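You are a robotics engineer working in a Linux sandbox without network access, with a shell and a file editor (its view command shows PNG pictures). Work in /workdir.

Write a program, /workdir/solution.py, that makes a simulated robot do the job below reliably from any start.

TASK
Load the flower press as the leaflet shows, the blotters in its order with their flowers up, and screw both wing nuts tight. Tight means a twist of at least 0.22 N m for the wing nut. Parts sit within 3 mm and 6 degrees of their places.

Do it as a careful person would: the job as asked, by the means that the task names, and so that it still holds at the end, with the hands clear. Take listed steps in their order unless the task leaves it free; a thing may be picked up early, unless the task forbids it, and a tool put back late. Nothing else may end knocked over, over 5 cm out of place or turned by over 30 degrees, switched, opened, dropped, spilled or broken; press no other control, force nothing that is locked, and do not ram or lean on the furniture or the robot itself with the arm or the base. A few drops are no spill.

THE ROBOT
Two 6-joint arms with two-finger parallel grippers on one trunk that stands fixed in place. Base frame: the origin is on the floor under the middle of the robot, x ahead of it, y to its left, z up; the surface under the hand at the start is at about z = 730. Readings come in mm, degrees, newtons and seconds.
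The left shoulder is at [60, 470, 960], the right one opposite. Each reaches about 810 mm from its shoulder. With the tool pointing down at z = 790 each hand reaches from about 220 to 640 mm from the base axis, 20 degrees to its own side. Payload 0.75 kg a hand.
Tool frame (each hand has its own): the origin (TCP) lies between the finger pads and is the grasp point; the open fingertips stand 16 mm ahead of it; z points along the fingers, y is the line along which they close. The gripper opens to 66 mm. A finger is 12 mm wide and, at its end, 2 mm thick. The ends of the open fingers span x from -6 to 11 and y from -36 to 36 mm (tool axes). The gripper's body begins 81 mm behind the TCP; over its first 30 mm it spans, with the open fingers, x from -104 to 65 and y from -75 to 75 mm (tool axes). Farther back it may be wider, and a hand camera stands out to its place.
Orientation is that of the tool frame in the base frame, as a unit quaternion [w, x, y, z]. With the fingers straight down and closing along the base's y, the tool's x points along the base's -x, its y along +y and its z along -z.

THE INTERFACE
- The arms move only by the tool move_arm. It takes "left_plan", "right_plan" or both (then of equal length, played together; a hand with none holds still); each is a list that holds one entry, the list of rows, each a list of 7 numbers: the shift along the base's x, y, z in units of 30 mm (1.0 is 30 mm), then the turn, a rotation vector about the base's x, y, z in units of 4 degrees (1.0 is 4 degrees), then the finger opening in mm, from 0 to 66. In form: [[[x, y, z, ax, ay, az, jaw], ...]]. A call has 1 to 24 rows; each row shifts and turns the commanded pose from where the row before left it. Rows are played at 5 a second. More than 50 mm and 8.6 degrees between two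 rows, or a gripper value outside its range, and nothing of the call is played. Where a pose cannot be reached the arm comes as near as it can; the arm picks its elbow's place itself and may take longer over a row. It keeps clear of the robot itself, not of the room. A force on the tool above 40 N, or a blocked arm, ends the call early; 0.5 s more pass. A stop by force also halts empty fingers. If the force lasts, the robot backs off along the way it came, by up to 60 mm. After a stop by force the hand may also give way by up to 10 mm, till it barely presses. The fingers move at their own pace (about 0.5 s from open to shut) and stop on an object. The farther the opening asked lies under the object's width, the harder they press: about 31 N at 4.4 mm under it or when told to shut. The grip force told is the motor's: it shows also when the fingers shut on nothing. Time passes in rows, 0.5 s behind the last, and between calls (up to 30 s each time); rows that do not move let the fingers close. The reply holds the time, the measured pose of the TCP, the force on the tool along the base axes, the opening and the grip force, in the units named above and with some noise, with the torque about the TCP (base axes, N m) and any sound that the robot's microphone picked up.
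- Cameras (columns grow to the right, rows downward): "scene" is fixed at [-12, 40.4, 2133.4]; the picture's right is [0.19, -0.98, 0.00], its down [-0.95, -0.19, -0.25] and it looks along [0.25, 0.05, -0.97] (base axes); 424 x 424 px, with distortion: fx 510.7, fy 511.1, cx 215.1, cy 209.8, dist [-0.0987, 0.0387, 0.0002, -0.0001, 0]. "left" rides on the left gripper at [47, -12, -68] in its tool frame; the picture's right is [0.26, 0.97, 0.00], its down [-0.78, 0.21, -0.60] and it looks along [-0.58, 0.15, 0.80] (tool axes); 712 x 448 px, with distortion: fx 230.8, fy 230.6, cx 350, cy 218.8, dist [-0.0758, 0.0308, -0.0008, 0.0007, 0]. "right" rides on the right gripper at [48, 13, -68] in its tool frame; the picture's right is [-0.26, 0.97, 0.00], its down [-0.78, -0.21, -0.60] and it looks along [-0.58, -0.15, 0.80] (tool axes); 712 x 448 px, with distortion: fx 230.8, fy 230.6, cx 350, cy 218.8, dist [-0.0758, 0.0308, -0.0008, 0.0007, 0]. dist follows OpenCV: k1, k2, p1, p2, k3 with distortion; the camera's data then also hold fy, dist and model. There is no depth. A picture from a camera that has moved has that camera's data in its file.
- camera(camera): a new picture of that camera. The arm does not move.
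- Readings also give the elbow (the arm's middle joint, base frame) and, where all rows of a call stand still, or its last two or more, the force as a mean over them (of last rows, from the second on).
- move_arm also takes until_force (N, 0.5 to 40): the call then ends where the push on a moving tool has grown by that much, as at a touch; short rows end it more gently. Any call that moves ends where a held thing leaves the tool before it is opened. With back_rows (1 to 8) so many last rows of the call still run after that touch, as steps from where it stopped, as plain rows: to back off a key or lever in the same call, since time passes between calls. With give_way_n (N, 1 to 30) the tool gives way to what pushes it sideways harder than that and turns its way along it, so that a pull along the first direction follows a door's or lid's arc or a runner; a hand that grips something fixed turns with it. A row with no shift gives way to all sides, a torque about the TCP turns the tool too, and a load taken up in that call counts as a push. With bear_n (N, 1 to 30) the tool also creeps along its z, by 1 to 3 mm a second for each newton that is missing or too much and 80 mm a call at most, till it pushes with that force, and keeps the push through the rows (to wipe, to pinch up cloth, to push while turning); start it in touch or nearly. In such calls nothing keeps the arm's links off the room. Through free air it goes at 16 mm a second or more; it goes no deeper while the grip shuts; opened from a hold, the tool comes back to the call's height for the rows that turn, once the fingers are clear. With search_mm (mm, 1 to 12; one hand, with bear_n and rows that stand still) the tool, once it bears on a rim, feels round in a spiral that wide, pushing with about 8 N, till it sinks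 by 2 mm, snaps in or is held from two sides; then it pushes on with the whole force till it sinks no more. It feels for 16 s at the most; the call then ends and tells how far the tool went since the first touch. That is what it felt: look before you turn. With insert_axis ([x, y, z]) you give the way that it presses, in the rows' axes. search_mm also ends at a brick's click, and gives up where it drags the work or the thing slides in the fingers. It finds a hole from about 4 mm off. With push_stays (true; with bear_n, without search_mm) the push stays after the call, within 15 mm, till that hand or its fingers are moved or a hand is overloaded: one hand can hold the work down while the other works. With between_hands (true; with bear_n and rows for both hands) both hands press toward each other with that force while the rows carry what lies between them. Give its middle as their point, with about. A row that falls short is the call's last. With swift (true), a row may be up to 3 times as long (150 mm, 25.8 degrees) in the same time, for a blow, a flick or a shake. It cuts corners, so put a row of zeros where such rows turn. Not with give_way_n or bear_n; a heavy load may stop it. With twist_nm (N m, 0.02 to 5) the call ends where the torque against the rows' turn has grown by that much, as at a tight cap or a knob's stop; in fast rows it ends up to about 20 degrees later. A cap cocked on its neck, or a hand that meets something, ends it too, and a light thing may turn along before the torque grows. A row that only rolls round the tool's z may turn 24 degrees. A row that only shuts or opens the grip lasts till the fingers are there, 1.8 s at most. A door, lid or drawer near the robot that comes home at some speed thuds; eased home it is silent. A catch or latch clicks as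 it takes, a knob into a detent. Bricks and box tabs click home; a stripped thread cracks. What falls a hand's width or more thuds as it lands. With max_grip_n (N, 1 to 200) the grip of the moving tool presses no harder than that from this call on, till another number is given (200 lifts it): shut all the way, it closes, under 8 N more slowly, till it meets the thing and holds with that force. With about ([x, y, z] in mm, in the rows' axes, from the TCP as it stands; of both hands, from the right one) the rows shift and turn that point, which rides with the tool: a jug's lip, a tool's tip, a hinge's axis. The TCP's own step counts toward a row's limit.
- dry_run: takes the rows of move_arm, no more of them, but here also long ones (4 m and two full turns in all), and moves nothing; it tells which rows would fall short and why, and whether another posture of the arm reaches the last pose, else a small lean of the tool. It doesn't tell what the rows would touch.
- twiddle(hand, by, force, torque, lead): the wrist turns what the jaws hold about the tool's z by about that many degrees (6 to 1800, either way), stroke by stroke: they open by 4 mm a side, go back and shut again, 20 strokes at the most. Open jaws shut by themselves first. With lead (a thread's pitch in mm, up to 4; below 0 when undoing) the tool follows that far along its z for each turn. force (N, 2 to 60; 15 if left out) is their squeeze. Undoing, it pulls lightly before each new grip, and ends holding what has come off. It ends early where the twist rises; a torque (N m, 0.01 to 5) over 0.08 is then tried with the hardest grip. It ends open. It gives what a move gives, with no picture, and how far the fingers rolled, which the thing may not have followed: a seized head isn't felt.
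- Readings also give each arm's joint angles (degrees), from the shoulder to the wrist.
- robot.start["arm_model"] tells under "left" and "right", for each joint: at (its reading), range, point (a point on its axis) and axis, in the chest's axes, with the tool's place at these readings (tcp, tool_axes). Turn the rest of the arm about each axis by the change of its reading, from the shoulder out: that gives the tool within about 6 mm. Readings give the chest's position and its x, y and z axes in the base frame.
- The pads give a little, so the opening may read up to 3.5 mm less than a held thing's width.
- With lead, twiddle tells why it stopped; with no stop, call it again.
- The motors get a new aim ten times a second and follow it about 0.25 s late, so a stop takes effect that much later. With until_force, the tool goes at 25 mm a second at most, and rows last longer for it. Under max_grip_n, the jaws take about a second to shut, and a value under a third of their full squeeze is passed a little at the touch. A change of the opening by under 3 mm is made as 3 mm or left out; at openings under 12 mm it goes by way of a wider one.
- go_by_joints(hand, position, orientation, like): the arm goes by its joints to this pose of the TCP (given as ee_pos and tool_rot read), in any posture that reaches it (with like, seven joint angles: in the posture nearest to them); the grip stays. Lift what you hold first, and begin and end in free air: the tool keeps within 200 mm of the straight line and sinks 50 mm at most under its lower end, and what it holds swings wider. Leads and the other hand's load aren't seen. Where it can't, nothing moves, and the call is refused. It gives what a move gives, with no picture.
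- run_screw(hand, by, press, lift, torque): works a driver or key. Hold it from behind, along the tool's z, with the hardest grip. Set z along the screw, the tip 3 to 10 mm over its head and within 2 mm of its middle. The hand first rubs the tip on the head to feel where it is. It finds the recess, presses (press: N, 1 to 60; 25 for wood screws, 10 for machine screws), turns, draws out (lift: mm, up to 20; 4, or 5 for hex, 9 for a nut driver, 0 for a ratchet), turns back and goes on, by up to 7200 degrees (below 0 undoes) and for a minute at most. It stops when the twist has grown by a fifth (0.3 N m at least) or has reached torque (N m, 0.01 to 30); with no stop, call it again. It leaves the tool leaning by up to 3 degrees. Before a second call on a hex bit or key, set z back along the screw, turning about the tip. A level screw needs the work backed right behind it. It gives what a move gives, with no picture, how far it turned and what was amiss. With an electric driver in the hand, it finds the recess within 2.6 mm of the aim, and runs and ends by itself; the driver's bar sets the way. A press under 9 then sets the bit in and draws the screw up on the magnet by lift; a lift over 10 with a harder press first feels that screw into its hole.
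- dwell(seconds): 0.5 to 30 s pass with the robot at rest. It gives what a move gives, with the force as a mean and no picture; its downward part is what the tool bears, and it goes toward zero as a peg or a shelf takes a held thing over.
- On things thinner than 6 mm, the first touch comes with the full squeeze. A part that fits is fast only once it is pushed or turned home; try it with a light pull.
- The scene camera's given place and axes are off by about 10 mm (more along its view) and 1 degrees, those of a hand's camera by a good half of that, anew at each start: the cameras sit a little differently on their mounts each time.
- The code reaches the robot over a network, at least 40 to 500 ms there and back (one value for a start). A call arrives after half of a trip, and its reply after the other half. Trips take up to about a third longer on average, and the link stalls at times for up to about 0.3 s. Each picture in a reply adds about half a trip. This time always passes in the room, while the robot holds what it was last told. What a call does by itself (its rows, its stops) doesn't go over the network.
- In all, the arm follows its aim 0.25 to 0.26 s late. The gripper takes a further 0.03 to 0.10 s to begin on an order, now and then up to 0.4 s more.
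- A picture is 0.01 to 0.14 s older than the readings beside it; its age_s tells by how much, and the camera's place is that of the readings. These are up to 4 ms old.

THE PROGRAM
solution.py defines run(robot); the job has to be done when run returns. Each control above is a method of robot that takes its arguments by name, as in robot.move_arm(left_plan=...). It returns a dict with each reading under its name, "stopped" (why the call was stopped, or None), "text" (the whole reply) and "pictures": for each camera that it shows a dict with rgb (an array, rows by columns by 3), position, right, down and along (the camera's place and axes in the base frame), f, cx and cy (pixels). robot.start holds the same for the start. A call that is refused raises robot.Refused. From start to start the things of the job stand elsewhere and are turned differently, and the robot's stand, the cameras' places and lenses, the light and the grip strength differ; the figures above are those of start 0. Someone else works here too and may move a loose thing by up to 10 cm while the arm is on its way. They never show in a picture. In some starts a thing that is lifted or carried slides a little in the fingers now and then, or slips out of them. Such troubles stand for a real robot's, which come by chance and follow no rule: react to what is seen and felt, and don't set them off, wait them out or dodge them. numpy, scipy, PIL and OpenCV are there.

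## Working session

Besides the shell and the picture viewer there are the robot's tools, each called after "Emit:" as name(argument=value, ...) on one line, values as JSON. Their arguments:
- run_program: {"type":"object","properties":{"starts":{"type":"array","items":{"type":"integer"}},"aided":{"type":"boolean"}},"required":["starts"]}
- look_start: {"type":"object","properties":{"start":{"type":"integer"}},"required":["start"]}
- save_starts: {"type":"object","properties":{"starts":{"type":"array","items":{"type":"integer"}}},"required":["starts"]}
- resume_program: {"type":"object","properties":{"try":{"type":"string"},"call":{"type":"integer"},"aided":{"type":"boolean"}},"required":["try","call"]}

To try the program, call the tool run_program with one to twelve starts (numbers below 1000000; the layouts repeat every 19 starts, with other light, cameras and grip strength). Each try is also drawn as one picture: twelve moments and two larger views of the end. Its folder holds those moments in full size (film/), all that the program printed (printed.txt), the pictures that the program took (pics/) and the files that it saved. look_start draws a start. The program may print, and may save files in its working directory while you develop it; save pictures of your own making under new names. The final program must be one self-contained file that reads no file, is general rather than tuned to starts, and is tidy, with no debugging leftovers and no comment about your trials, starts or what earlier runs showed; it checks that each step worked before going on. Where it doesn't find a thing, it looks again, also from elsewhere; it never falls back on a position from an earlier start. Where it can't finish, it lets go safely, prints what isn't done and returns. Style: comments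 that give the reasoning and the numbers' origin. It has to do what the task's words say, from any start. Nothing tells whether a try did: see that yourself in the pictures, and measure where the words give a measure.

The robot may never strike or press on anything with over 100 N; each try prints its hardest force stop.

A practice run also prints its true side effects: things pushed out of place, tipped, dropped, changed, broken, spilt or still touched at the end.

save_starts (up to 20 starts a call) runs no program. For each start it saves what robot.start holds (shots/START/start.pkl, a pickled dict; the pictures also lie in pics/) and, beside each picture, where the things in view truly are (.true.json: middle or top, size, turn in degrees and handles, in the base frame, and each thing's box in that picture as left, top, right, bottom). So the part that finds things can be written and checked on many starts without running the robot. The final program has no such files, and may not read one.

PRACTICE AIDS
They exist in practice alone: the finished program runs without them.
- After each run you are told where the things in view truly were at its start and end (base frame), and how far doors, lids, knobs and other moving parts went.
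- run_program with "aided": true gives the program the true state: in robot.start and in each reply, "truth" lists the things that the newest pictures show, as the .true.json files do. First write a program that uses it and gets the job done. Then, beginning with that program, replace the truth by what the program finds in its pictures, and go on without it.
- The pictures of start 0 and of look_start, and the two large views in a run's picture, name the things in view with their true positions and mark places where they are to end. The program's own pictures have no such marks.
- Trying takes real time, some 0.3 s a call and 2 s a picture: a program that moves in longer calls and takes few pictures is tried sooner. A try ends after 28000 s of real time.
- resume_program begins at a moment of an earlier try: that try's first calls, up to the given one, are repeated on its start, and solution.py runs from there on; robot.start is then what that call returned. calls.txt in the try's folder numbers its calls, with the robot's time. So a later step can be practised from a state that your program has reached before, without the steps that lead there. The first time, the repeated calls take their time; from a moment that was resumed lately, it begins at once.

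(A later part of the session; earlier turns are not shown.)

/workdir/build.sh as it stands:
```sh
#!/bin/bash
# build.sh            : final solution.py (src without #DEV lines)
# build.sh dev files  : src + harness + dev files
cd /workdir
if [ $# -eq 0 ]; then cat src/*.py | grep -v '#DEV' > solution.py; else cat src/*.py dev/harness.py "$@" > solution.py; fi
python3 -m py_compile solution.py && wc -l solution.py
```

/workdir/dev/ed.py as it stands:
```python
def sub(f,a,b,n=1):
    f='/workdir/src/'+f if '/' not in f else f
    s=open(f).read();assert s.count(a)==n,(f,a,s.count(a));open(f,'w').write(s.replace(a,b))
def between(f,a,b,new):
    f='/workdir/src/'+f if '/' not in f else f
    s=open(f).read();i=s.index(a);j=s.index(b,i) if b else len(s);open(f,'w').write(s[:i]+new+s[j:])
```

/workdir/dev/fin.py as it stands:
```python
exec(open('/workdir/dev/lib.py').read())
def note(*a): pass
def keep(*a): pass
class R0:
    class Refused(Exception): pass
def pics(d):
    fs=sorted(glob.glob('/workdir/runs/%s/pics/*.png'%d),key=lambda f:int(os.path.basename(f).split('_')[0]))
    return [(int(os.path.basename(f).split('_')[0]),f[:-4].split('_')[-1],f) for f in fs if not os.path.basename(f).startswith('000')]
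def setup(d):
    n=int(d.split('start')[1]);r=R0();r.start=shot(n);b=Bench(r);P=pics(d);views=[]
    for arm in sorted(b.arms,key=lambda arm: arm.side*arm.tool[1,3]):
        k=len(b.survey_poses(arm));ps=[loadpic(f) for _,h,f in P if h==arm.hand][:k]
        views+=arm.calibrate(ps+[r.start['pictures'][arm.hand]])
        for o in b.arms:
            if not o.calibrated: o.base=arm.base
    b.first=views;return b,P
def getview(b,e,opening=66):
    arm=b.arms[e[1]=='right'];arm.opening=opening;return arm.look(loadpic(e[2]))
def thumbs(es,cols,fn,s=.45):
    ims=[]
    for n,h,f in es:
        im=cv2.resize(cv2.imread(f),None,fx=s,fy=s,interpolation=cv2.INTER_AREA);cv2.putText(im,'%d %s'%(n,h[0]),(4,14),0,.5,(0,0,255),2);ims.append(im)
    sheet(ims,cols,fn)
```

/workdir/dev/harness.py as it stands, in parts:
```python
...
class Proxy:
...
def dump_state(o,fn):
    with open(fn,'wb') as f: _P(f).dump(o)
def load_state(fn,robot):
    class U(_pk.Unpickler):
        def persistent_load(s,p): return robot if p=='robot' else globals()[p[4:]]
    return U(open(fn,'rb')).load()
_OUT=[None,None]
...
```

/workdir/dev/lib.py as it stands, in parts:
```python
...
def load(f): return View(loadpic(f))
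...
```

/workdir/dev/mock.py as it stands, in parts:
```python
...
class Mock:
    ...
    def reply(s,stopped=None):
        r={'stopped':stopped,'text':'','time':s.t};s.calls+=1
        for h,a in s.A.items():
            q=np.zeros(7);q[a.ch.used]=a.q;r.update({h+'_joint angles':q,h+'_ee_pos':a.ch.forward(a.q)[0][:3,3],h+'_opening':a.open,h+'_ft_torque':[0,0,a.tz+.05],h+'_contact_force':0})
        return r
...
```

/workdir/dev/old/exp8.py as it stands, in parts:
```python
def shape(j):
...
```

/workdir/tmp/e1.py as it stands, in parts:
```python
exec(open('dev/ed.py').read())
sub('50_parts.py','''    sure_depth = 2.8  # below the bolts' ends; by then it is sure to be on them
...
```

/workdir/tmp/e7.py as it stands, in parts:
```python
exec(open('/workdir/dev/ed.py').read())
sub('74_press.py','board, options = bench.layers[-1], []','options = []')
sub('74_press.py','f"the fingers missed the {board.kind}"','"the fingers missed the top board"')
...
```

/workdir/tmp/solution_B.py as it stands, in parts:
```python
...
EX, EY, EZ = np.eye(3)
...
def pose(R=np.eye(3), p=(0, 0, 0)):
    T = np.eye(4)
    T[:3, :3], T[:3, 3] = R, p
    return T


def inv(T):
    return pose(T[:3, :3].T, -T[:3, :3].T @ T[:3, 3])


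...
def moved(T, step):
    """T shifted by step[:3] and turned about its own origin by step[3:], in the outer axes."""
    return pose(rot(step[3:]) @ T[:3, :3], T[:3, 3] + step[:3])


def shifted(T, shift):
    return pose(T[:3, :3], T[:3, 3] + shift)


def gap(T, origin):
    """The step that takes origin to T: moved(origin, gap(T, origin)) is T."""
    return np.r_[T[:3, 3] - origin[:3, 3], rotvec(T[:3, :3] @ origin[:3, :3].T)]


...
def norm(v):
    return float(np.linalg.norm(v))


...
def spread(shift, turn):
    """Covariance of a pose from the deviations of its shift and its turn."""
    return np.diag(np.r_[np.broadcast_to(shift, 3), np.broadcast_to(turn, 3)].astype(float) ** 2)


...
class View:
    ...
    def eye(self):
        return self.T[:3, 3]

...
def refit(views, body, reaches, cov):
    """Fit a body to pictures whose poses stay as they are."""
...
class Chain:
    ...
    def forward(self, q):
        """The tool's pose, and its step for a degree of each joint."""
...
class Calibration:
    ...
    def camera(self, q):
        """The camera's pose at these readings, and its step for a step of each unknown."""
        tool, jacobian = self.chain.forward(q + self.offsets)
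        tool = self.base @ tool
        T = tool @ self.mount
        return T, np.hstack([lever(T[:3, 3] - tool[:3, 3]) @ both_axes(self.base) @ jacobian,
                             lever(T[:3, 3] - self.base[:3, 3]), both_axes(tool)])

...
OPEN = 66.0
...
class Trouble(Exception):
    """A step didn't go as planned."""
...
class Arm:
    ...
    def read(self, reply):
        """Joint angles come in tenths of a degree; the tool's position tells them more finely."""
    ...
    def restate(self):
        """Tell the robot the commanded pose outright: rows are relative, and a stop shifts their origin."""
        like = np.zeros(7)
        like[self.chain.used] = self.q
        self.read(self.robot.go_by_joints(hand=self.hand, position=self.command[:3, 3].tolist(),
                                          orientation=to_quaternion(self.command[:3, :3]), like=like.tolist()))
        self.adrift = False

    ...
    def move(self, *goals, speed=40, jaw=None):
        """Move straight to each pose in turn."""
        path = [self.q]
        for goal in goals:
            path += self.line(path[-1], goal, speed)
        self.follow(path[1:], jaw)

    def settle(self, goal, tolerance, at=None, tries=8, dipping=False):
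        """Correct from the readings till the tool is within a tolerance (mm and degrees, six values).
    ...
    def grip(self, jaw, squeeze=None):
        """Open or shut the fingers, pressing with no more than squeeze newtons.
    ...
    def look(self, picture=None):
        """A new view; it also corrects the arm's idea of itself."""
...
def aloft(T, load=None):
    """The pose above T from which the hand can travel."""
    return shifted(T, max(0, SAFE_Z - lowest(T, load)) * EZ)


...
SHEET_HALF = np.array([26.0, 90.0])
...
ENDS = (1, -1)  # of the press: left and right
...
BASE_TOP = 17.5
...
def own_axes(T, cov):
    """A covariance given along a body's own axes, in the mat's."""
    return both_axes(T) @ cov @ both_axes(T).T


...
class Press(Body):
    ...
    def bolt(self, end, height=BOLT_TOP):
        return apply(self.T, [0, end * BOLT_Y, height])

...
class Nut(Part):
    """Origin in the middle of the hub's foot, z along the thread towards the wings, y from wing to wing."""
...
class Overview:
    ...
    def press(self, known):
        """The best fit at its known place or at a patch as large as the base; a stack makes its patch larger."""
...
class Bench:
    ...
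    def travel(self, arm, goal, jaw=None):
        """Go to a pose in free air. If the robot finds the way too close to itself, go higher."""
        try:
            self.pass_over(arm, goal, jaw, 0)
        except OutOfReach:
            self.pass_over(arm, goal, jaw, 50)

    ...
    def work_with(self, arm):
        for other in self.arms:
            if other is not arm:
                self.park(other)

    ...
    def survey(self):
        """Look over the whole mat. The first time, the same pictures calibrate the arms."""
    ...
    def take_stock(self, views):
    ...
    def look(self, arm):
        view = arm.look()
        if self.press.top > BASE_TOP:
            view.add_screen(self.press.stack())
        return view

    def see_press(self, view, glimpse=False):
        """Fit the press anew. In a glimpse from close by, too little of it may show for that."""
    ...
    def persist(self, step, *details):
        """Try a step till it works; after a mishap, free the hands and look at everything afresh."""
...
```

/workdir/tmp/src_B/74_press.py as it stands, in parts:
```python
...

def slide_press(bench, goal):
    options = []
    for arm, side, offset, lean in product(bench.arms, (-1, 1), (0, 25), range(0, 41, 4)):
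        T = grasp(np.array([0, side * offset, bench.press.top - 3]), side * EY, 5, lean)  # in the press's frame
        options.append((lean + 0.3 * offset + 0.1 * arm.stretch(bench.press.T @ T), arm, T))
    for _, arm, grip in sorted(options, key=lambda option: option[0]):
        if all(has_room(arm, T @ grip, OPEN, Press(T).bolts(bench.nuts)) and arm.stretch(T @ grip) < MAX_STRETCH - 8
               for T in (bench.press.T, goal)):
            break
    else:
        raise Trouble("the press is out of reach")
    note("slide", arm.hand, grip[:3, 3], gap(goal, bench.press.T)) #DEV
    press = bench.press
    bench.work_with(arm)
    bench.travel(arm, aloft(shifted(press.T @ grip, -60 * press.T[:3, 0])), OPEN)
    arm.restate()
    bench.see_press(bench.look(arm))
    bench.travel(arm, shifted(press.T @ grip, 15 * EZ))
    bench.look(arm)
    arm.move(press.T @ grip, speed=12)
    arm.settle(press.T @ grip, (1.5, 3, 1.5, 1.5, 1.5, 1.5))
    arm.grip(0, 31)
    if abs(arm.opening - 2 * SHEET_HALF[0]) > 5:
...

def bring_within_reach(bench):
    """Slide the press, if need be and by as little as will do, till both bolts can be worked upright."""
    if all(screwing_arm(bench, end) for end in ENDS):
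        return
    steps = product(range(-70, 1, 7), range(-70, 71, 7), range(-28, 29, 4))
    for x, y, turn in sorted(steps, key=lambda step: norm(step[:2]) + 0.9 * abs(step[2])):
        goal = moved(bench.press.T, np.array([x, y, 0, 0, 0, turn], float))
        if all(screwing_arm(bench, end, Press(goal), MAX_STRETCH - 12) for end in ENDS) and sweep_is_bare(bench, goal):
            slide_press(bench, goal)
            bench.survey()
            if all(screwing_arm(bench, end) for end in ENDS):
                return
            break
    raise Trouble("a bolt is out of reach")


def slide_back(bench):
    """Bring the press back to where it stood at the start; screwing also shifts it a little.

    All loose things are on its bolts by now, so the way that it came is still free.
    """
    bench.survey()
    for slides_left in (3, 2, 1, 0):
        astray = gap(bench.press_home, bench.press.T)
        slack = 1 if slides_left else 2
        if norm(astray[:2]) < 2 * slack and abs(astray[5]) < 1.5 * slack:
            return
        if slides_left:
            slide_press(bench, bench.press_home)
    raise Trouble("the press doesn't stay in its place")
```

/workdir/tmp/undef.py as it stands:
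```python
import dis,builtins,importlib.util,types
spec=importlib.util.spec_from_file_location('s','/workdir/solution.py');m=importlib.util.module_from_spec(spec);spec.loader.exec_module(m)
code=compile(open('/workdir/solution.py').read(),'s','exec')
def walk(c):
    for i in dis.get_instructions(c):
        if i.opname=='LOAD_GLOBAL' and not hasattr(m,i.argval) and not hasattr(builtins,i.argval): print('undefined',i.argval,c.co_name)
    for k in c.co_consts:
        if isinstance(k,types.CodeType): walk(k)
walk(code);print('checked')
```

```bash
cd /workdir; cat dev/harness.py; ls -t dev | head -30; ls runs | tail -22; cat src/30_chain.py | head -30; grep -n "def gap" -A8 src/10_geom.py; grep -n "def moved" -A5 src/10_geom.py; grep -n "def press" -A32 src/52_overview.py
```

```text
# ======== dev harness (not part of the final program)
import pickle as _pk, time as _tm, traceback as _tb, io as _io
np.set_printoptions(suppress=True,linewidth=200,precision=2)
class Proxy:
    def __init__(s,robot,n=0):
        s.r=robot;s.start=robot.start;s.Refused=robot.Refused;s.log=[];s.n=n;s.truth=robot.start.get('truth');s.t=0
    def __getattr__(s,name):
        if name.startswith('__'): raise AttributeError(name)
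        f=getattr(s.r,name)
        def call(**k):
            r=f(**k);s.n+=1
            if isinstance(r,dict):
                s.t=r.get('time',s.t)
                for c,p in (r.get('pictures') or {}).items(): p['n']=s.n;p['cam']=c
                if r.get('truth'): s.truth=r['truth']
                s.log.append((name,k,{a:({c:{x:y for x,y in p.items() if x!='rgb'} for c,p in b.items()} if a=='pictures' else b) for a,b in r.items()}))
                extra=[l for l in r.get('text','').split('\n') if l and not l.startswith(('left_','right_','time:','chest')) and 'joints allow' not in l]
                if extra and name!='camera' and name!='dry_run': print('  [%d %s] %s'%(s.n,name,' | '.join(extra)[:400]))
            else: s.log.append((name,k,r))
            return r
        return call
    def save(s):
        _pk.dump(dict(start={k:v for k,v in s.start.items()},log=s.log),open('log.pkl','wb'))
class _P(_pk.Pickler):
    def persistent_id(s,o):
        if isinstance(o,Proxy): return 'robot'
        if isinstance(o,type) and globals().get(o.__name__) is o: return 'cls:'+o.__name__
        for n in ('RIM','GRID'):
            if o is globals()[n]: return 'cls:'+n
def dump_state(o,fn):
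    with open(fn,'wb') as f: _P(f).dump(o)
def load_state(fn,robot):
    class U(_pk.Unpickler):
        def persistent_load(s,p): return robot if p=='robot' else globals()[p[4:]]
    return U(open(fn,'rb')).load()
_OUT=[None,None]
def note(*a):
    if _OUT[0] is None: return print(*a)
    print('%d'%_OUT[1].n,*a,file=_OUT[0],flush=True)
mock.py
fin.py
lib.py
main.py
mishap.py
nutcheck.py
tight.py
calls.py
ed.py
lg.sh
harness.py
old
plot.py
kin.py
038_start390
038_start391
038_start392
038_start393
038_start394
038_start396
038_start397
038_start398
040_start398
041_start398
043_start571
043_start573
043_start574
043_start575
043_start577
043_start579
043_start581
043_start584
043_start585
043_start586
043_start587
043_start588
# ---------------------------------------------------------------- one arm's geometry

def turn_between(axis, u, v):
    """The turn about axis that takes u towards v."""
    return float(np.degrees(np.arctan2(axis @ np.cross(u, v), u @ v - (axis @ u) * (axis @ v))))


class Chain:
    """Kinematics from arm_model: base turn, shoulder, elbow and a wrist whose three axes meet."""

    def __init__(self, start, hand):
        model = start["arm_model"][hand]
        self.used = [k for k, axis in enumerate(model["axis"]) if norm(axis) > 0.5]
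        chest = pose(nearest_rotation(np.transpose(start["chest axes"])), start["chest position"])
        self.home = np.array(model["at"], float)[self.used]
        self.limits = np.array(model["range"], float)[self.used]
        self.points = apply(chest, np.array(model["point"])[self.used])
        self.axes = unit(np.array(model["axis"])[self.used] @ chest[:3, :3].T)
        self.tool = chest @ pose(nearest_rotation(np.transpose(model["tool_axes"])), model["tcp"])
        self.shoulder, elbow, wrist = self.points[[1, 2, 4]]
        self.upper, self.fore = elbow - self.shoulder, wrist - elbow
        self.wrist_in_tool = apply(inv(self.tool), wrist)
        self.spin = -np.sign(self.axes[5] @ self.tool[:3, 2])  # the two arms count their last joint oppositely

    def forward(self, q):
        """The tool's pose, and its step for a degree of each joint."""
        T, axes, points = np.eye(4), [], []
        for axis, point, angle in zip(self.axes, self.points, q - self.home):
            axes.append(T[:3, :3] @ axis)
            points.append(apply(T, point))
51:def gap(T, origin):
52-    """The step that takes origin to T: moved(origin, gap(T, origin)) is T."""
53-    return np.r_[T[:3, 3] - origin[:3, 3], rotvec(T[:3, :3] @ origin[:3, :3].T)]
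54-
55-
56-def unit(v):
57-    return v / (np.linalg.norm(v, axis=-1, keepdims=True) + 1e-12)
58-
59-
42:def moved(T, step):
43-    """T shifted by step[:3] and turned about its own origin by step[3:], in the outer axes."""
44-    return pose(rot(step[3:]) @ T[:3, :3], T[:3, 3] + step[:3])
45-
46-
47-def shifted(T, shift):
41:    def press(self, known):
42-        """The best fit at its known place or at a patch as large as the base; a stack makes its patch larger."""
43-        guesses = [Press(known.T)] if known else []
44-        wide = cv2.morphologyEx(self.things, cv2.MORPH_OPEN, cv2.getStructuringElement(cv2.MORPH_ELLIPSE, (61, 61)))
45-        count, labels = cv2.connectedComponents(wide)
46-        for label in range(1, count):
47-            middle, size, angle = cv2.minAreaRect(np.float32(self.points[labels == label][:, :2]))
48-            if (np.sort(size) > 2 * BASE_HALF - 15).all():
49-                T = pose(rot(EZ * wrap(angle + 90 * (size[0] > size[1]), 180)), [*middle, 0])
50-                guesses += [Press(shifted(T, shift)) for shift in (np.zeros(3), *(12 * ring(6)))]
51-        for press in guesses:
52-            press.see(self.views, (10, 8, 4, 2))
53-        return max((press for press in guesses if press.share > 0.4), key=lambda press: press.seen, default=None)
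54-
55-    def outlines(self, clear):
56-        """Poses of rectangles of a sheet's size that are filled and have an edge all round, the best first.
57-
58-        So a sheet is found even where it touches another.
59-        """
60-        shades = np.log(self.rgb + 20)
61-        step = (cv2.dilate(shades, np.ones((3, 3))) - cv2.erode(shades, np.ones((3, 3)))).max(-1)
62-        edge = cv2.dilate(np.minimum(step / 0.2, 1), np.ones((3, 3)))
63-        filled = self.things * clear
64-        rim = np.vstack([samples[1] for samples in box_outline("any", SHEET_HALF + 1, 0, 0, EZ, 6)])
65-        face = level_grid(SHEET_HALF - 6, 10, 0).reshape(-1, 3)
66-        middles = cv2.distanceTransform(filled, cv2.DIST_L2, 5) > 19
67-        score, yaws = np.zeros((2, *middles.shape))
68-        for yaw in range(-90, 90, 2):
69-            points = self.points[middles][:, None]
70-            fits = (self.at(edge, points + rim @ rot(EZ * -yaw)).mean(1)
71-                    * self.at(filled, points + face @ rot(EZ * -yaw)).mean(1) ** 2)
72-            yaws[middles] = np.where(fits > score[middles], yaw, yaws[middles])
73-            score[middles] = np.maximum(fits, score[middles])
```

```bash
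cd /workdir; cat > tmp/e2.py <<'EOF'
exec(open('dev/ed.py').read())
sub('74_press.py','''def slide_press(bench, goal):
    options = []
''','''def drag(bench, arm, goal):
    """Take the tool to a pose in spite of the press's friction, which holds the soft arm back by up to 8 mm."""
    lead = np.zeros(6)
    for _ in range(12):
        arm.move(moved(goal, lead), speed=8)
        bench.look(arm)
        short = gap(goal, arm.tool) * [1, 1, 0, 0, 0, 1]
        note("   drag", lead[[0, 1, 5]], short[[0, 1, 5]], arm.reply[f"{arm.hand}_contact_force"]) #DEV
        if norm(short[:2]) < 0.7 and abs(short[5]) < 0.5:
            return
        lead = np.clip(np.where(lead * short > 0, lead, 0) + short, -12, 12)  # friction turns round with the way


def slide_press(bench, goal):
    """Slide the press by its top board, and look where it has got to."""
    options = []
''')
between('74_press.py','''    press = bench.press
    bench.work_with(arm)
''','''def bring_within_reach''','''    press, surveyed = bench.press, bench.press.T
    bench.work_with(arm)
    bench.travel(arm, aloft(shifted(press.T @ grip, -60 * press.T[:3, 0])), OPEN)
    arm.restate()
    bench.see_press(bench.look(arm))
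    if norm(gap(press.T, surveyed)) < 2.5:  # one view tells its place along its length less well than a survey
        press.T = surveyed
    bench.travel(arm, shifted(press.T @ grip, 15 * EZ))
    bench.look(arm)
    arm.move(press.T @ grip, speed=12)
    arm.settle(press.T @ grip, (1.5, 3, 1.5, 1.5, 1.5, 1.5))
    arm.grip(0, 31)
    if abs(arm.opening - 2 * SHEET_HALF[0]) > 5:
        raise Trouble("the fingers missed the top board")
    # The closing fingers may have pushed it across and turned it.
    refit([bench.look(arm)], press, (5, 3, 2), own_axes(press.T, spread([2, 0.05, 0.05], [0.03, 0.03, 1])))
    note("   gripped", gap(press.T, surveyed)[[0, 1, 5]], press.seen, press.expected) #DEV
    drag(bench, arm, goal @ inv(press.T) @ arm.tool)
    arm.grip(OPEN)
    press.T = goal
    bench.survey()


''')
sub('74_press.py','''            slide_press(bench, goal)
            bench.survey()
''','''            slide_press(bench, goal)
''')
sub('74_press.py','''        slack = 1 if slides_left else 2
        if norm(astray[:2]) < 2 * slack and abs(astray[5]) < 1.5 * slack:
''','''        note("astray", astray[[0, 1, 5]]) #DEV
        slack = 1.3 if slides_left else 3  # the job allows 3 mm, and the sheets have one of play on the bolts
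        if norm(astray[:2]) < slack and abs(astray[5]) < slack:
''')
EOF
python3 tmp/e2.py; cat src/74_press.py | sed -n 12,70p
cat > tmp/mk.py <<'EOF'
import sys
exec(open('/workdir/dev/fin.py').read())
exec(open('/workdir/dev/harness.py').read())
b,P=setup('043_start586');b.take_stock(b.first)
for e in P[20:400:12]:
    pass
b.press.top=BASE_TOP+4*4+3*3.4+12
b.press.T=shifted(b.press.T,np.array([4.8,6,0]))
b.nuts={e:Nut(pose(np.eye(3),b.press.bolt(e,58))) for e in ENDS}
b.first=None;b.overview=None;b.robot=None
for a in b.arms: a.robot=None;a.reply=None
dump_state(b,'/workdir/tmp/b586.pkl');print('ok')
EOF
python3 tmp/mk.py; cat dev/lib.py | head -20; sed -n 940,986p runs/043_start586/calls.txt | tr '\n' ';'; cat dev/main.py | head -60
```

```text
def drag(bench, arm, goal):
    """Take the tool to a pose in spite of the press's friction, which holds the soft arm back by up to 8 mm."""
    lead = np.zeros(6)
    for _ in range(12):
        arm.move(moved(goal, lead), speed=8)
        bench.look(arm)
        short = gap(goal, arm.tool) * [1, 1, 0, 0, 0, 1]
        note("   drag", lead[[0, 1, 5]], short[[0, 1, 5]], arm.reply[f"{arm.hand}_contact_force"]) #DEV
        if norm(short[:2]) < 0.7 and abs(short[5]) < 0.5:
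            return
        lead = np.clip(np.where(lead * short > 0, lead, 0) + short, -12, 12)  # friction turns round with the way


def slide_press(bench, goal):
    """Slide the press by its top board, and look where it has got to."""
    options = []
    for arm, side, offset, lean in product(bench.arms, (-1, 1), (0, 25), range(0, 41, 4)):
        T = grasp(np.array([0, side * offset, bench.press.top - 3]), side * EY, 5, lean)  # in the press's frame
        options.append((lean + 0.3 * offset + 0.1 * arm.stretch(bench.press.T @ T), arm, T))
    for _, arm, grip in sorted(options, key=lambda option: option[0]):
        if all(has_room(arm, T @ grip, OPEN, Press(T).bolts(bench.nuts)) and arm.stretch(T @ grip) < MAX_STRETCH - 8
               for T in (bench.press.T, goal)):
            break
    else:
        raise Trouble("the press is out of reach")
    note("slide", arm.hand, grip[:3, 3], gap(goal, bench.press.T)) #DEV
    press, surveyed = bench.press, bench.press.T
    bench.work_with(arm)
    bench.travel(arm, aloft(shifted(press.T @ grip, -60 * press.T[:3, 0])), OPEN)
    arm.restate()
    bench.see_press(bench.look(arm))
    if norm(gap(press.T, surveyed)) < 2.5:  # one view tells its place along its length less well than a survey
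        press.T = surveyed
    bench.travel(arm, shifted(press.T @ grip, 15 * EZ))
    bench.look(arm)
    arm.move(press.T @ grip, speed=12)
    arm.settle(press.T @ grip, (1.5, 3, 1.5, 1.5, 1.5, 1.5))
    arm.grip(0, 31)
    if abs(arm.opening - 2 * SHEET_HALF[0]) > 5:
        raise Trouble("the fingers missed the top board")
    # The closing fingers may have pushed it across and turned it.
    refit([bench.look(arm)], press, (5, 3, 2), own_axes(press.T, spread([2, 0.05, 0.05], [0.03, 0.03, 1])))
    note("   gripped", gap(press.T, surveyed)[[0, 1, 5]], press.seen, press.expected) #DEV
    drag(bench, arm, goal @ inv(press.T) @ arm.tool)
    arm.grip(OPEN)
    press.T = goal
    bench.survey()


def bring_within_reach(bench):
    """Slide the press, if need be and by as little as will do, till both bolts can be worked upright."""
    if all(screwing_arm(bench, end) for end in ENDS):
        return
    steps = product(range(-70, 1, 7), range(-70, 71, 7), range(-28, 29, 4))
    for x, y, turn in sorted(steps, key=lambda step: norm(step[:2]) + 0.9 * abs(step[2])):
        goal = moved(bench.press.T, np.array([x, y, 0, 0, 0, turn], float))
        if all(screwing_arm(bench, end, Press(goal), MAX_STRETCH - 12) for end in ENDS) and sweep_is_bare(bench, goal):
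   brass [6.91 6.25 2.91 2.81 2.32]
stock [20.18  0.09] [('pi', 125, -280, 11), ('ca', 125, 280, 11), ('ca', 42, 280, 11), ('wh', -42, -280, 10), ('bl', -41, 280, 10), ('ca', -125, 280, 10), ('ca', -125, -280, 11), ('to', 42, -280, 10), ('wa', -105, 115, 8), ('wa', -105, -115, 8)] [[-90.0, -7.0, 7.0], [-41.0, 42.0, 7.0], [-11.0, -428.0, -2.0], [-110.0, -425.0, -2.0], [-56.0, -423.0, -2.0]]
ok
import sys,json,glob,pickle,time,os
for _f in sorted(glob.glob('/workdir/src/*.py')): exec(compile(open(_f).read(),_f,'exec'))
np.set_printoptions(suppress=True,linewidth=200,precision=2)
def loadpic(f):
    p=json.load(open(f.replace('.png','.json')));p['rgb']=cv2.imread(f)[:,:,::-1].copy();return p
def load(f): return View(loadpic(f))
def shot(i): return pickle.load(open(f'/workdir/shots/{i}/start.pkl','rb'))
def truth(i,cam='scene'): return json.load(open(glob.glob(f'/workdir/shots/{i}/pics/*{cam}*.true.json')[0]))['things']
def draw(view,bodies,scale=2,reach=3):
    im=cv2.resize((255*np.clip(view.rgb[:,:,::-1]/255.,0,1)**.8).astype(np.uint8),None,fx=scale,fy=scale,interpolation=cv2.INTER_CUBIC)
    def dot(u,c): cv2.circle(im,tuple(((u+.5)*scale-.5).round().astype(int).tolist()),1,c,-1)
    for b in bodies:
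        E=b.edges(apply(inv(b.T),view.eye))
        if not E: continue
        P=apply(b.T,np.vstack([e[1] for e in E]));P=P[view.shows(P,b)]
        for u in view.project(P): dot(u,(0,0,255))
        (pts,px,n),_=match_edges(view,b,reach)
        if len(pts):
            e=abs(((view.project(apply(b.T,pts))-px)*n).sum(1))
            for u in view.project(apply(b.T,pts))[e<1]: dot(u,(255,255,0))
940 1416.9 s move_arm;941 1418.3 s move_arm;942 1419.8 s move_arm;943 1421.3 s move_arm;944 1422.7 s move_arm;945 1424.2 s move_arm;946 1425.7 s move_arm;947 1427.1 s move_arm;948 1428.6 s move_arm;949 1430.0 s move_arm;950 1431.5 s move_arm;951 1432.9 s move_arm;952 1434.4 s move_arm;953 1435.9 s move_arm;954 1437.3 s move_arm;955 1438.8 s move_arm;956 1438.9 s camera;957 1440.7 s move_arm;958 1444.6 s move_arm;959 1445.9 s move_arm;960 1446.0 s camera;961 1448.5 s move_arm;962 1449.7 s move_arm;963 1449.9 s camera;964 1454.2 s move_arm;965 1455.5 s move_arm;966 1455.7 s camera;967 1458.6 s move_arm;968 1459.9 s move_arm;969 1460.0 s camera;970 1464.2 s move_arm;971 1468.5 s move_arm;972 1469.8 s move_arm;973 1469.9 s camera;974 1472.3 s move_arm;975 1473.5 s move_arm;976 1473.7 s camera;977 1478.1 s move_arm;978 1479.4 s move_arm;979 1479.5 s camera;980 1482.3 s move_arm;981 1483.6 s move_arm;982 1483.7 s camera;983 1490.3 s move_arm;984 1495.9 s move_arm;985 1498.7 s move_arm;986 1499.6 s go_by_joints;

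# ======== dev runner
import sys as _sys, copy as _copy, os as _os
_KEPT=[]
_vinit=View.__init__
def _vi(s,picture):
    _vinit(s,picture);s.n=picture.get('n',0);s.cam=picture.get('cam')
View.__init__=_vi
def keep(name,views,*bodies):
    _KEPT.append((_OUT[1].n,name,[(v.n,v.T.copy(),[(bodies.index(o) if any(o is b for b in bodies) else None,n,t) for o,n,t in v.screens]) for v in views],
                  [(type(b).__name__,getattr(b,'kind',None),b.T.copy(),getattr(b,'in_hand',None) is not None) for b in bodies]))
_persist=Bench.persist
_STEP=[0]
def _p(bench,step,*details):
    R=_OUT[1];note('=====',_STEP[0],step.__name__,details,'t=%.0f'%R.t)
    out=_persist(bench,step,*details);_STEP[0]+=1
    ov=bench.overview;light=Overview.__new__(Overview);light.elbow_room=ov.elbow_room.astype(np.float16);bench.overview=light
    if step is read_order: bench._order=out
    bench._next=_STEP[0];bench._n=R.n
    dump_state(bench,'s%02d.pkl'%_STEP[0]);bench.overview=ov
    return out
Bench.persist=_p
_run=run
def _resumed(robot,fn):
    bench=load_state(fn,robot);robot.n=bench._n;_STEP[0]=bench._next
    try:
        note('resumed')
        if 'before' in globals(): before(bench)
        for step in plan_steps(bench._order)[bench._next-1:globals().get('LAST_STEP')]: bench.persist(*step[1:])
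    except Trouble as t: print('Stopped because',t)
    if 'afterwards' in globals(): afterwards(bench)
    bench.free_hands()
    for arm in bench.arms: bench.park(arm)
def run(robot):
    robot=Proxy(robot);_OUT[:]=[open('out.txt','w'),robot];so=_sys.stdout;_sys.stdout=_OUT[0];t0=_tm.process_time()
    try:
        if 'RESUME' in globals(): _resumed(robot,RESUME)
        else: _run(robot)
    except Exception: _tb.print_exc(file=_OUT[0])
    note('END t=%.0f cpu=%.0f'%(robot.t,_tm.process_time()-t0))
    robot.save();_pk.dump(_KEPT,open('kept.pkl','wb'));_sys.stdout=so;_OUT[0].close()
    L=open('out.txt').read().split('\n')
    print(' / '.join(l[:70] for l in L if 'TROUBLE' in l or l.startswith('Stopped') or 'Error' in l or ' END ' in l)[:500])
```

```bash
cd /workdir; cat > tmp/t_slide.py <<'EOF'

def keep(*a): pass
def run(robot):
    robot=Proxy(robot);_OUT[:]=[open('out.txt','w'),robot]
    try:
        b=load_state('/workdir/tmp/b586.pkl',robot);b.robot=robot
        for a in b.arms:
            a.robot=robot;a.read(robot.start);a.command=a.chain.forward(a.q)[0];a.adrift=True;a.jaw=OPEN;a.squeeze=None
        def tell(w):
            r=robot.camera(camera='scene')
            print(w,robot.n,[(t['name'][:9],[round(x,1) for x in t.get('middle',t.get('top'))[:2]],t.get('turn')) for t in r['truth'] if 'press' in t['name'] and 'leaf' not in t['name'] or 'nut' in t['name']])
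        tell('before')
        b.persist(slide_back);tell('back')
        for step in ([-25,15,0,0,0,12],[-2,3,0,0,0,-2]):
            slide_press(b,moved(b.press_home,np.array(step,float)));tell('away')
            b.persist(slide_back);tell('back')
    except Exception: _tb.print_exc(file=_OUT[0])
    _OUT[0].close()
    print('\n'.join(l[:110] for l in open('out.txt').read().split('\n') if 'stock' not in l and 'brass' not in l and ' press ' not in l))
EOF
python3 - <<'EOF'
import json,glob
print(json.load(open('/workdir/shots/586/pics/000_scene.true.json'))['things'][0])
EOF
./build.sh tmp/t_slide.py
```

```text
{'name': 'corrugated card', 'centre': [255.0, 310.0, 751.0], 'size': [180.0, 52.0, 4.0], 'yaw': -90.0, 'tilt': 0, 'foot_top_z': [749.0, 753.0], 'box': [79, 226, 150, 252]}
2580 solution.py
```

```bash
cd /workdir; sed -i "s/t.get('middle',t.get('top'))/t['centre']/; s/t.get('turn')/t['yaw']/" tmp/t_slide.py; ./build.sh tmp/t_slide.py; grep -rn "RESUME *=" dev/*.py tmp/*.py | head -3
```

```text
2580 solution.py
tmp/r.py:1:RESUME='/workdir/runs/035_start124/s12.pkl'
```

Emit:
resume_program(try="043_start586", call=982, aided=true)

```text
start 586: the program ran to its end; ended at 2094 s after 370 calls; force stops 0; side effects: none; picture: runs/045_start586/film.png
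truly, at the start (base frame, mm): corrugated card middle [255.0, 310.0, 751.0], turned -90.0 degrees; white blotter middle [339.0, -250.0, 751.0], turned -90.0 degrees; corrugated card middle [421.0, 310.0, 751.0], turned -90.0 degrees; pink blotter middle [505.0, -250.0, 751.0], turned -90.0 degrees; corrugated card middle [256.0, -250.0, 751.0], turned -90.0 degrees; blue blotter middle [338.0, 310.0, 751.0], turned -90.0 degrees; corrugated card middle [504.0, 310.0, 751.0], turned -90.0 degrees; press top board middle [422.0, -250.0, 755.0], turned -90.0 degrees; washer middle [275.0, 145.0, 748.0], turned -90.0 degrees; washer middle [275.0, -85.0, 748.0], turned -90.0 degrees; wing nut middle [287.0, 24.0, 746.0], turned -134.0 degrees; wing nut middle [334.0, 78.0, 746.0], turned -61.0 degrees; press base middle [400.0, 30.0, 774.0], turned -90.0 degrees; green craft board middle [380.0, 30.0, 739.0], turned -90.0 degrees; flower press leaflet middle [719.0, 71.0, 863.0], turned -94.0 degrees
truly, at the end (base frame, mm): corrugated card middle [400.0, 30.0, 781.0], turned -89.0 degrees; white blotter middle [400.0, 30.0, 763.0], turned -89.0 degrees; corrugated card middle [400.0, 31.0, 759.0], turned -90.0 degrees; pink blotter middle [400.0, 30.0, 770.0], turned -89.0 degrees; corrugated card middle [400.0, 30.0, 774.0], turned -89.0 degrees; blue blotter middle [400.0, 30.0, 778.0], turned -89.0 degrees; corrugated card middle [400.0, 31.0, 766.0], turned -89.0 degrees; press top board middle [400.0, 30.0, 789.0], turned -89.0 degrees; washer middle [399.0, 106.0, 797.0], turned -44.0 degrees; washer middle [399.0, -46.0, 797.0], turned -124.0 degrees; wing nut middle [399.0, -46.0, 808.0], turned 59.0 degrees; wing nut middle [399.0, 106.0, 808.0],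 turned 135.0 degrees; press base middle [399.0, 30.0, 774.0], turned -90.0 degrees; green craft board middle [380.0, 30.0, 739.0], turned -90.0 degrees
[ 0.   3.1 62.7] [-25.13  14.74   0.07   0.    -0.01  11.84]
92    gripped [ 0.12  0.   -0.04] 25 25
94    drag [0. 0. 0.] [-4.33  1.63  0.38] [7.1, -8.1, -3.3]
96    drag [-4.33  1.63  0.38] [-0.07 -1.41 -0.78] [6.8, -6.6, -2.8]
98    drag [-4.4  -1.41 -0.78] [ 0.41 -1.26 -0.49] [-3.3, 6.8, 0.4]
100    drag [ 0.41 -2.67 -1.27] [-0.35 -0.34  0.  ] [-5.6, 9.0, 3.6]
152 astray [ 24.8  -15.73 -12.04]
152 slide left [ 0.   3.1 62.7] [ 24.8  -15.73   0.1    0.    -0.01 -12.04]
162    gripped [-0.14 -0.03  0.  ] 25 25
164    drag [0. 0. 0.] [ 0.12 -1.05 -0.84] [-7.9, 9.4, 3.7]
166    drag [ 0.12 -1.05 -0.84] [-1.32  0.61  0.04] [-3.4, 5.2, 2.9]
168    drag [-1.32  0.61  0.04] [-0.43 -0.21 -0.09] [8.3, -9.6, -2.3]
194 astray [-0.3  -0.43 -0.14]
195 slide left [ 0.   3.1 62.7] [-2.3   2.57  0.06  0.   -0.01 -2.14]
205    gripped [0.57 0.   0.05] 26 26
207    drag [0. 0. 0.] [ 0.2   1.54 -0.06] [5.1, -6.8, -5.5]
209    drag [ 0.2   1.54 -0.06] [0.95 0.24 0.36] [7.7, -9.5, -4.5]
211    drag [1.15 1.78 0.36] [ 1.03 -1.71  0.13] [-3.4, 3.5, -0.1]
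213    drag [ 2.19 -1.71  0.49] [-1.82  1.39 -0.34] [-7.3, 8.3, 2.0]
215    drag [-1.82  1.39 -0.34] [ 1.02 -0.67  0.13] [7.4, -8.6, -2.9]
217    drag [ 1.02 -0.67  0.13] [ 0.2   0.34 -0.  ] [-7.5, 9.3, 4.7]
269 astray [ 2.53 -2.47  2.17]
269 slide left [ 0.   3.1 62.7] [ 2.53 -2.47  0.07  0.01 -0.01  2.17]
278    gripped [ 0.35 -0.01  0.02] 25 25
280    drag [0. 0. 0.] [ 0.92 -0.91  1.11] [-4.9, 6.5, 2.9]
282    drag [ 0.92 -0.91  1.11] [-0.8   0.7  -0.21] [-7.8, 8.0, 2.5]
284    drag [-0.8   0.7  -0.21] [0.64 0.68 0.5 ] [6.5, -9.0, -2.0]
286    drag [0.64 1.37 0.5 ] [ 1.51 -0.4   0.11] [0.4, -1.9, -4.3]
288    drag [ 2.15 -0.4   0.61] [ 1.58 -0.53  0.04] [-7.1, 7.7, 2.0]
290    drag [ 3.72 -0.93  0.65] [-0.22  1.61 -0.39] [-8.5, 8.6, 2.6]
292    drag [-0.22  1.61 -0.39] [1.   0.67 0.03] [7.5, -9.6, -2.9]
294    drag [1.   2.28 0.03] [ 1.55 -0.2   0.09] [7.4, -9.5, -3.9]
296    drag [ 2.54 -0.2   0.12] [0.63 0.05 0.31] [-7.3, 9.4, 0.9]
322 astray [1.35 0.03 0.56]
322 slide left [ 0.   3.1 62.7] [ 1.35  0.03  0.06  0.   -0.01  0.56]
333    gripped [ 0.18 -0.   -0.04] 26 26
335    drag [0. 0. 0.] [1.06 0.04 0.57] [-5.6, 6.4, 2.2]
337    drag [1.06 0.04 0.57] [0.06 1.14 0.1 ] [-7.6, 8.7, 2.8]
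339    drag [1.12 1.18 0.67] [-0.01  1.15 -0.14] [5.9, -9.9, -2.0]
341    drag [-0.01  2.33 -0.14] [ 0.09  0.88 -0.18] [6.2, -7.8, -3.4]
343    drag [ 0.09  3.21 -0.32] [ 0.25  0.53 -0.13] [6.1, -9.5, -2.6]
369 astray [ 0.54  0.42 -0.02]
```

```bash
cd /workdir; cp -r src tmp/src_C; rm -rf src; cp -r tmp/src_B src; ./build.sh; cmp solution.py runs/043_start586/solution.py && cmp solution.py tmp/solution_B.py && echo "identical to the file that was run"; python3 tmp/undef.py; grep -n '^import\|^from\|open(\|pickle\|truth\|imread\|np.load\|imwrite' solution.py; echo ---; grep -n -i '#.*\(trial\|tries\|tried\|earlier\|start [0-9]\|runs\b\|debug\|todo\|layout\)' solution.py; echo ---; grep -n 'print(' solution.py; echo ---; cat runs/043_start5*/printed.txt | cut -c1-75 | sed 's/left arm\|right arm/arm/; s/row [0-9]*.*//' | sort | uniq -c; grep -c "left the tool" runs/043_start5*/printed.txt
```

```text
2463 solution.py
identical to the file that was run
checked
16:import time
17:from functools import partial
18:from itertools import product
20:import cv2
21:import numpy as np
---
---
1775:                        print(f"Putting a part back: {trouble}.")
1793:                print(f"Looking again, because {trouble}.")
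2384:            print(f"A wing nut is tight, at {now:.2f} N m.")
2456:        print(f"Stopped because {trouble}. Not done: {'; '.join(step[0] for step in to_do)}.")
2463:            print(f"The hands may not be clear: {trouble}.")
---
      4 A wing nut is tight, at 0.32 N m.
      7 A wing nut is tight, at 0.33 N m.
      4 A wing nut is tight, at 0.34 N m.
      3 A wing nut is tight, at 0.35 N m.
      3 A wing nut is tight, at 0.36 N m.
      1 A wing nut is tight, at 0.37 N m.
      1 A wing nut is tight, at 0.38 N m.
      1 A wing nut is tight, at 0.39 N m.
      7 Looking again, because the arm was stopped: stopped in 
      1 Looking again, because the fingers missed the wing nut.
      1 Looking again, because the press doesn't stay in its place.
      1 Looking again, because the wing nut isn't where it was.
runs/043_start571/printed.txt:0
runs/043_start573/printed.txt:0
runs/043_start574/printed.txt:0
runs/043_start575/printed.txt:0
runs/043_start577/printed.txt:0
runs/043_start579/printed.txt:0
runs/043_start581/printed.txt:1
runs/043_start584/printed.txt:0
runs/043_start585/printed.txt:0
runs/043_start586/printed.txt:2
runs/043_start587/printed.txt:4
runs/043_start588/printed.txt:0
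```

```bash
cd /workdir; python3 - <<'EOF'
import cv2,glob,numpy as np
ims=[]
for d in sorted(glob.glob('runs/043_start5*')):
    f=sorted(glob.glob(d+'/film/*.png'))[-1];im=cv2.imread(f);h,w=im.shape[:2];im=cv2.resize(im,(int(w*330/h),330))
    c=np.zeros((330,400,3),np.uint8);x=max((im.shape[1]-400)//2,0);im=im[:,x:x+400];c[:,:im.shape[1]]=im
    cv2.putText(c,d[-3:],(4,18),0,.6,(0,0,255),2);ims.append(c)
cv2.imwrite('tmp/ends043.png',np.vstack([np.hstack(ims[k:k+4]) for k in (0,4,8)]))
EOF
```

```text
(no output)
```

View /workdir/tmp/ends043.png

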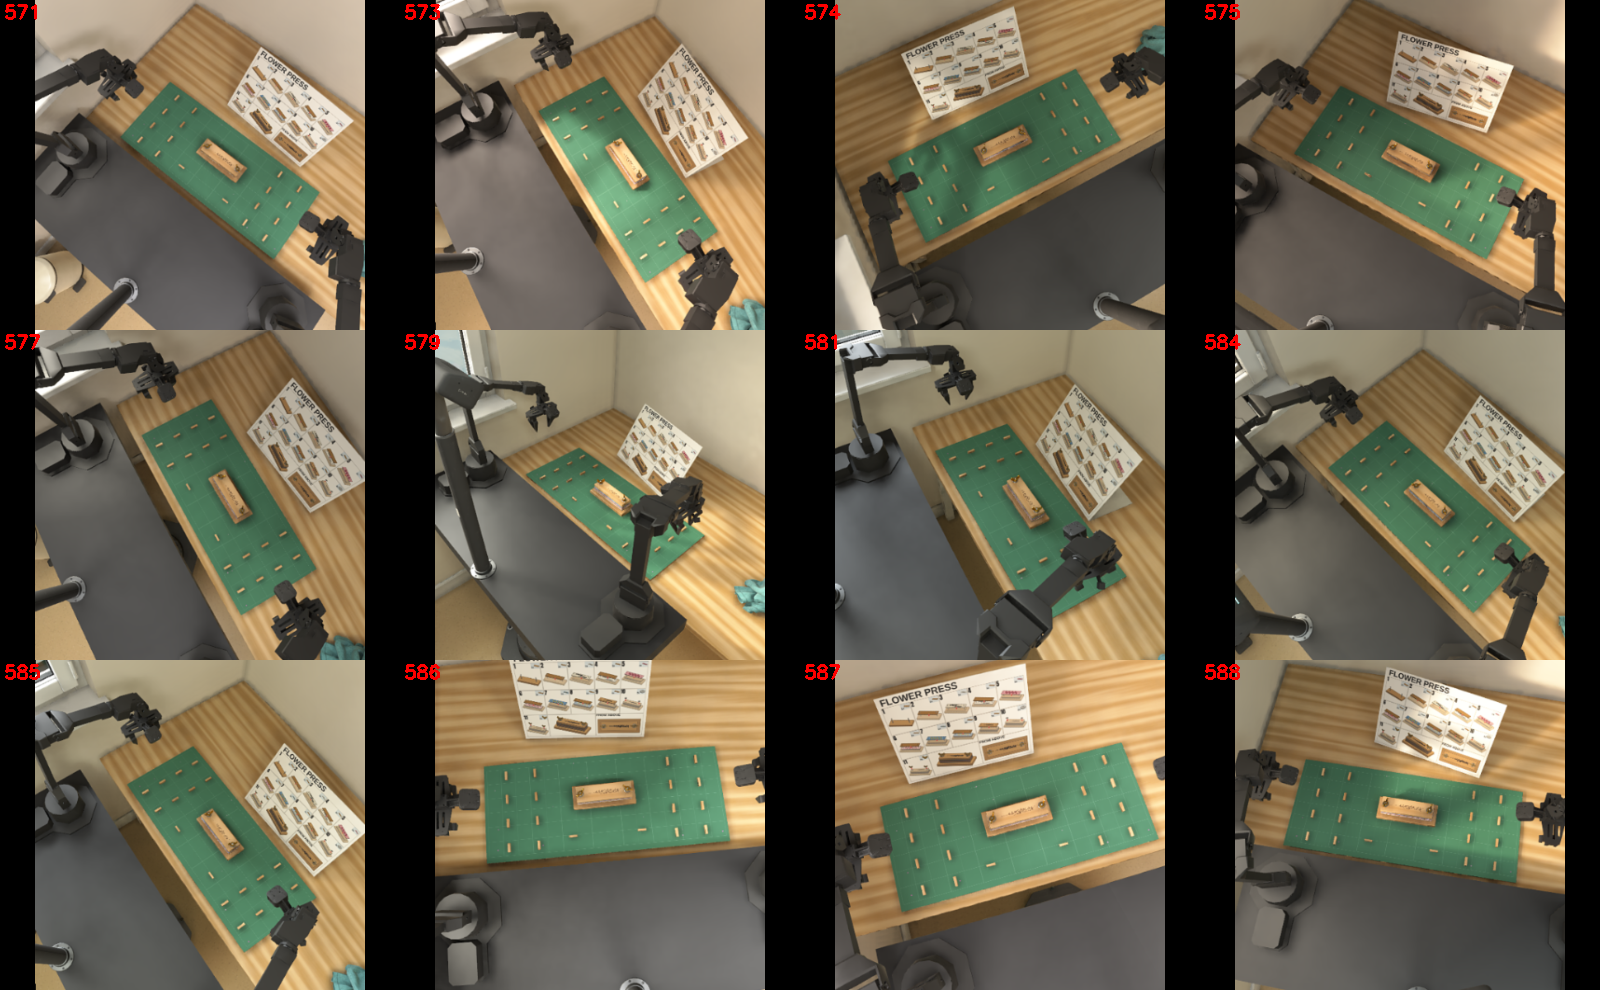

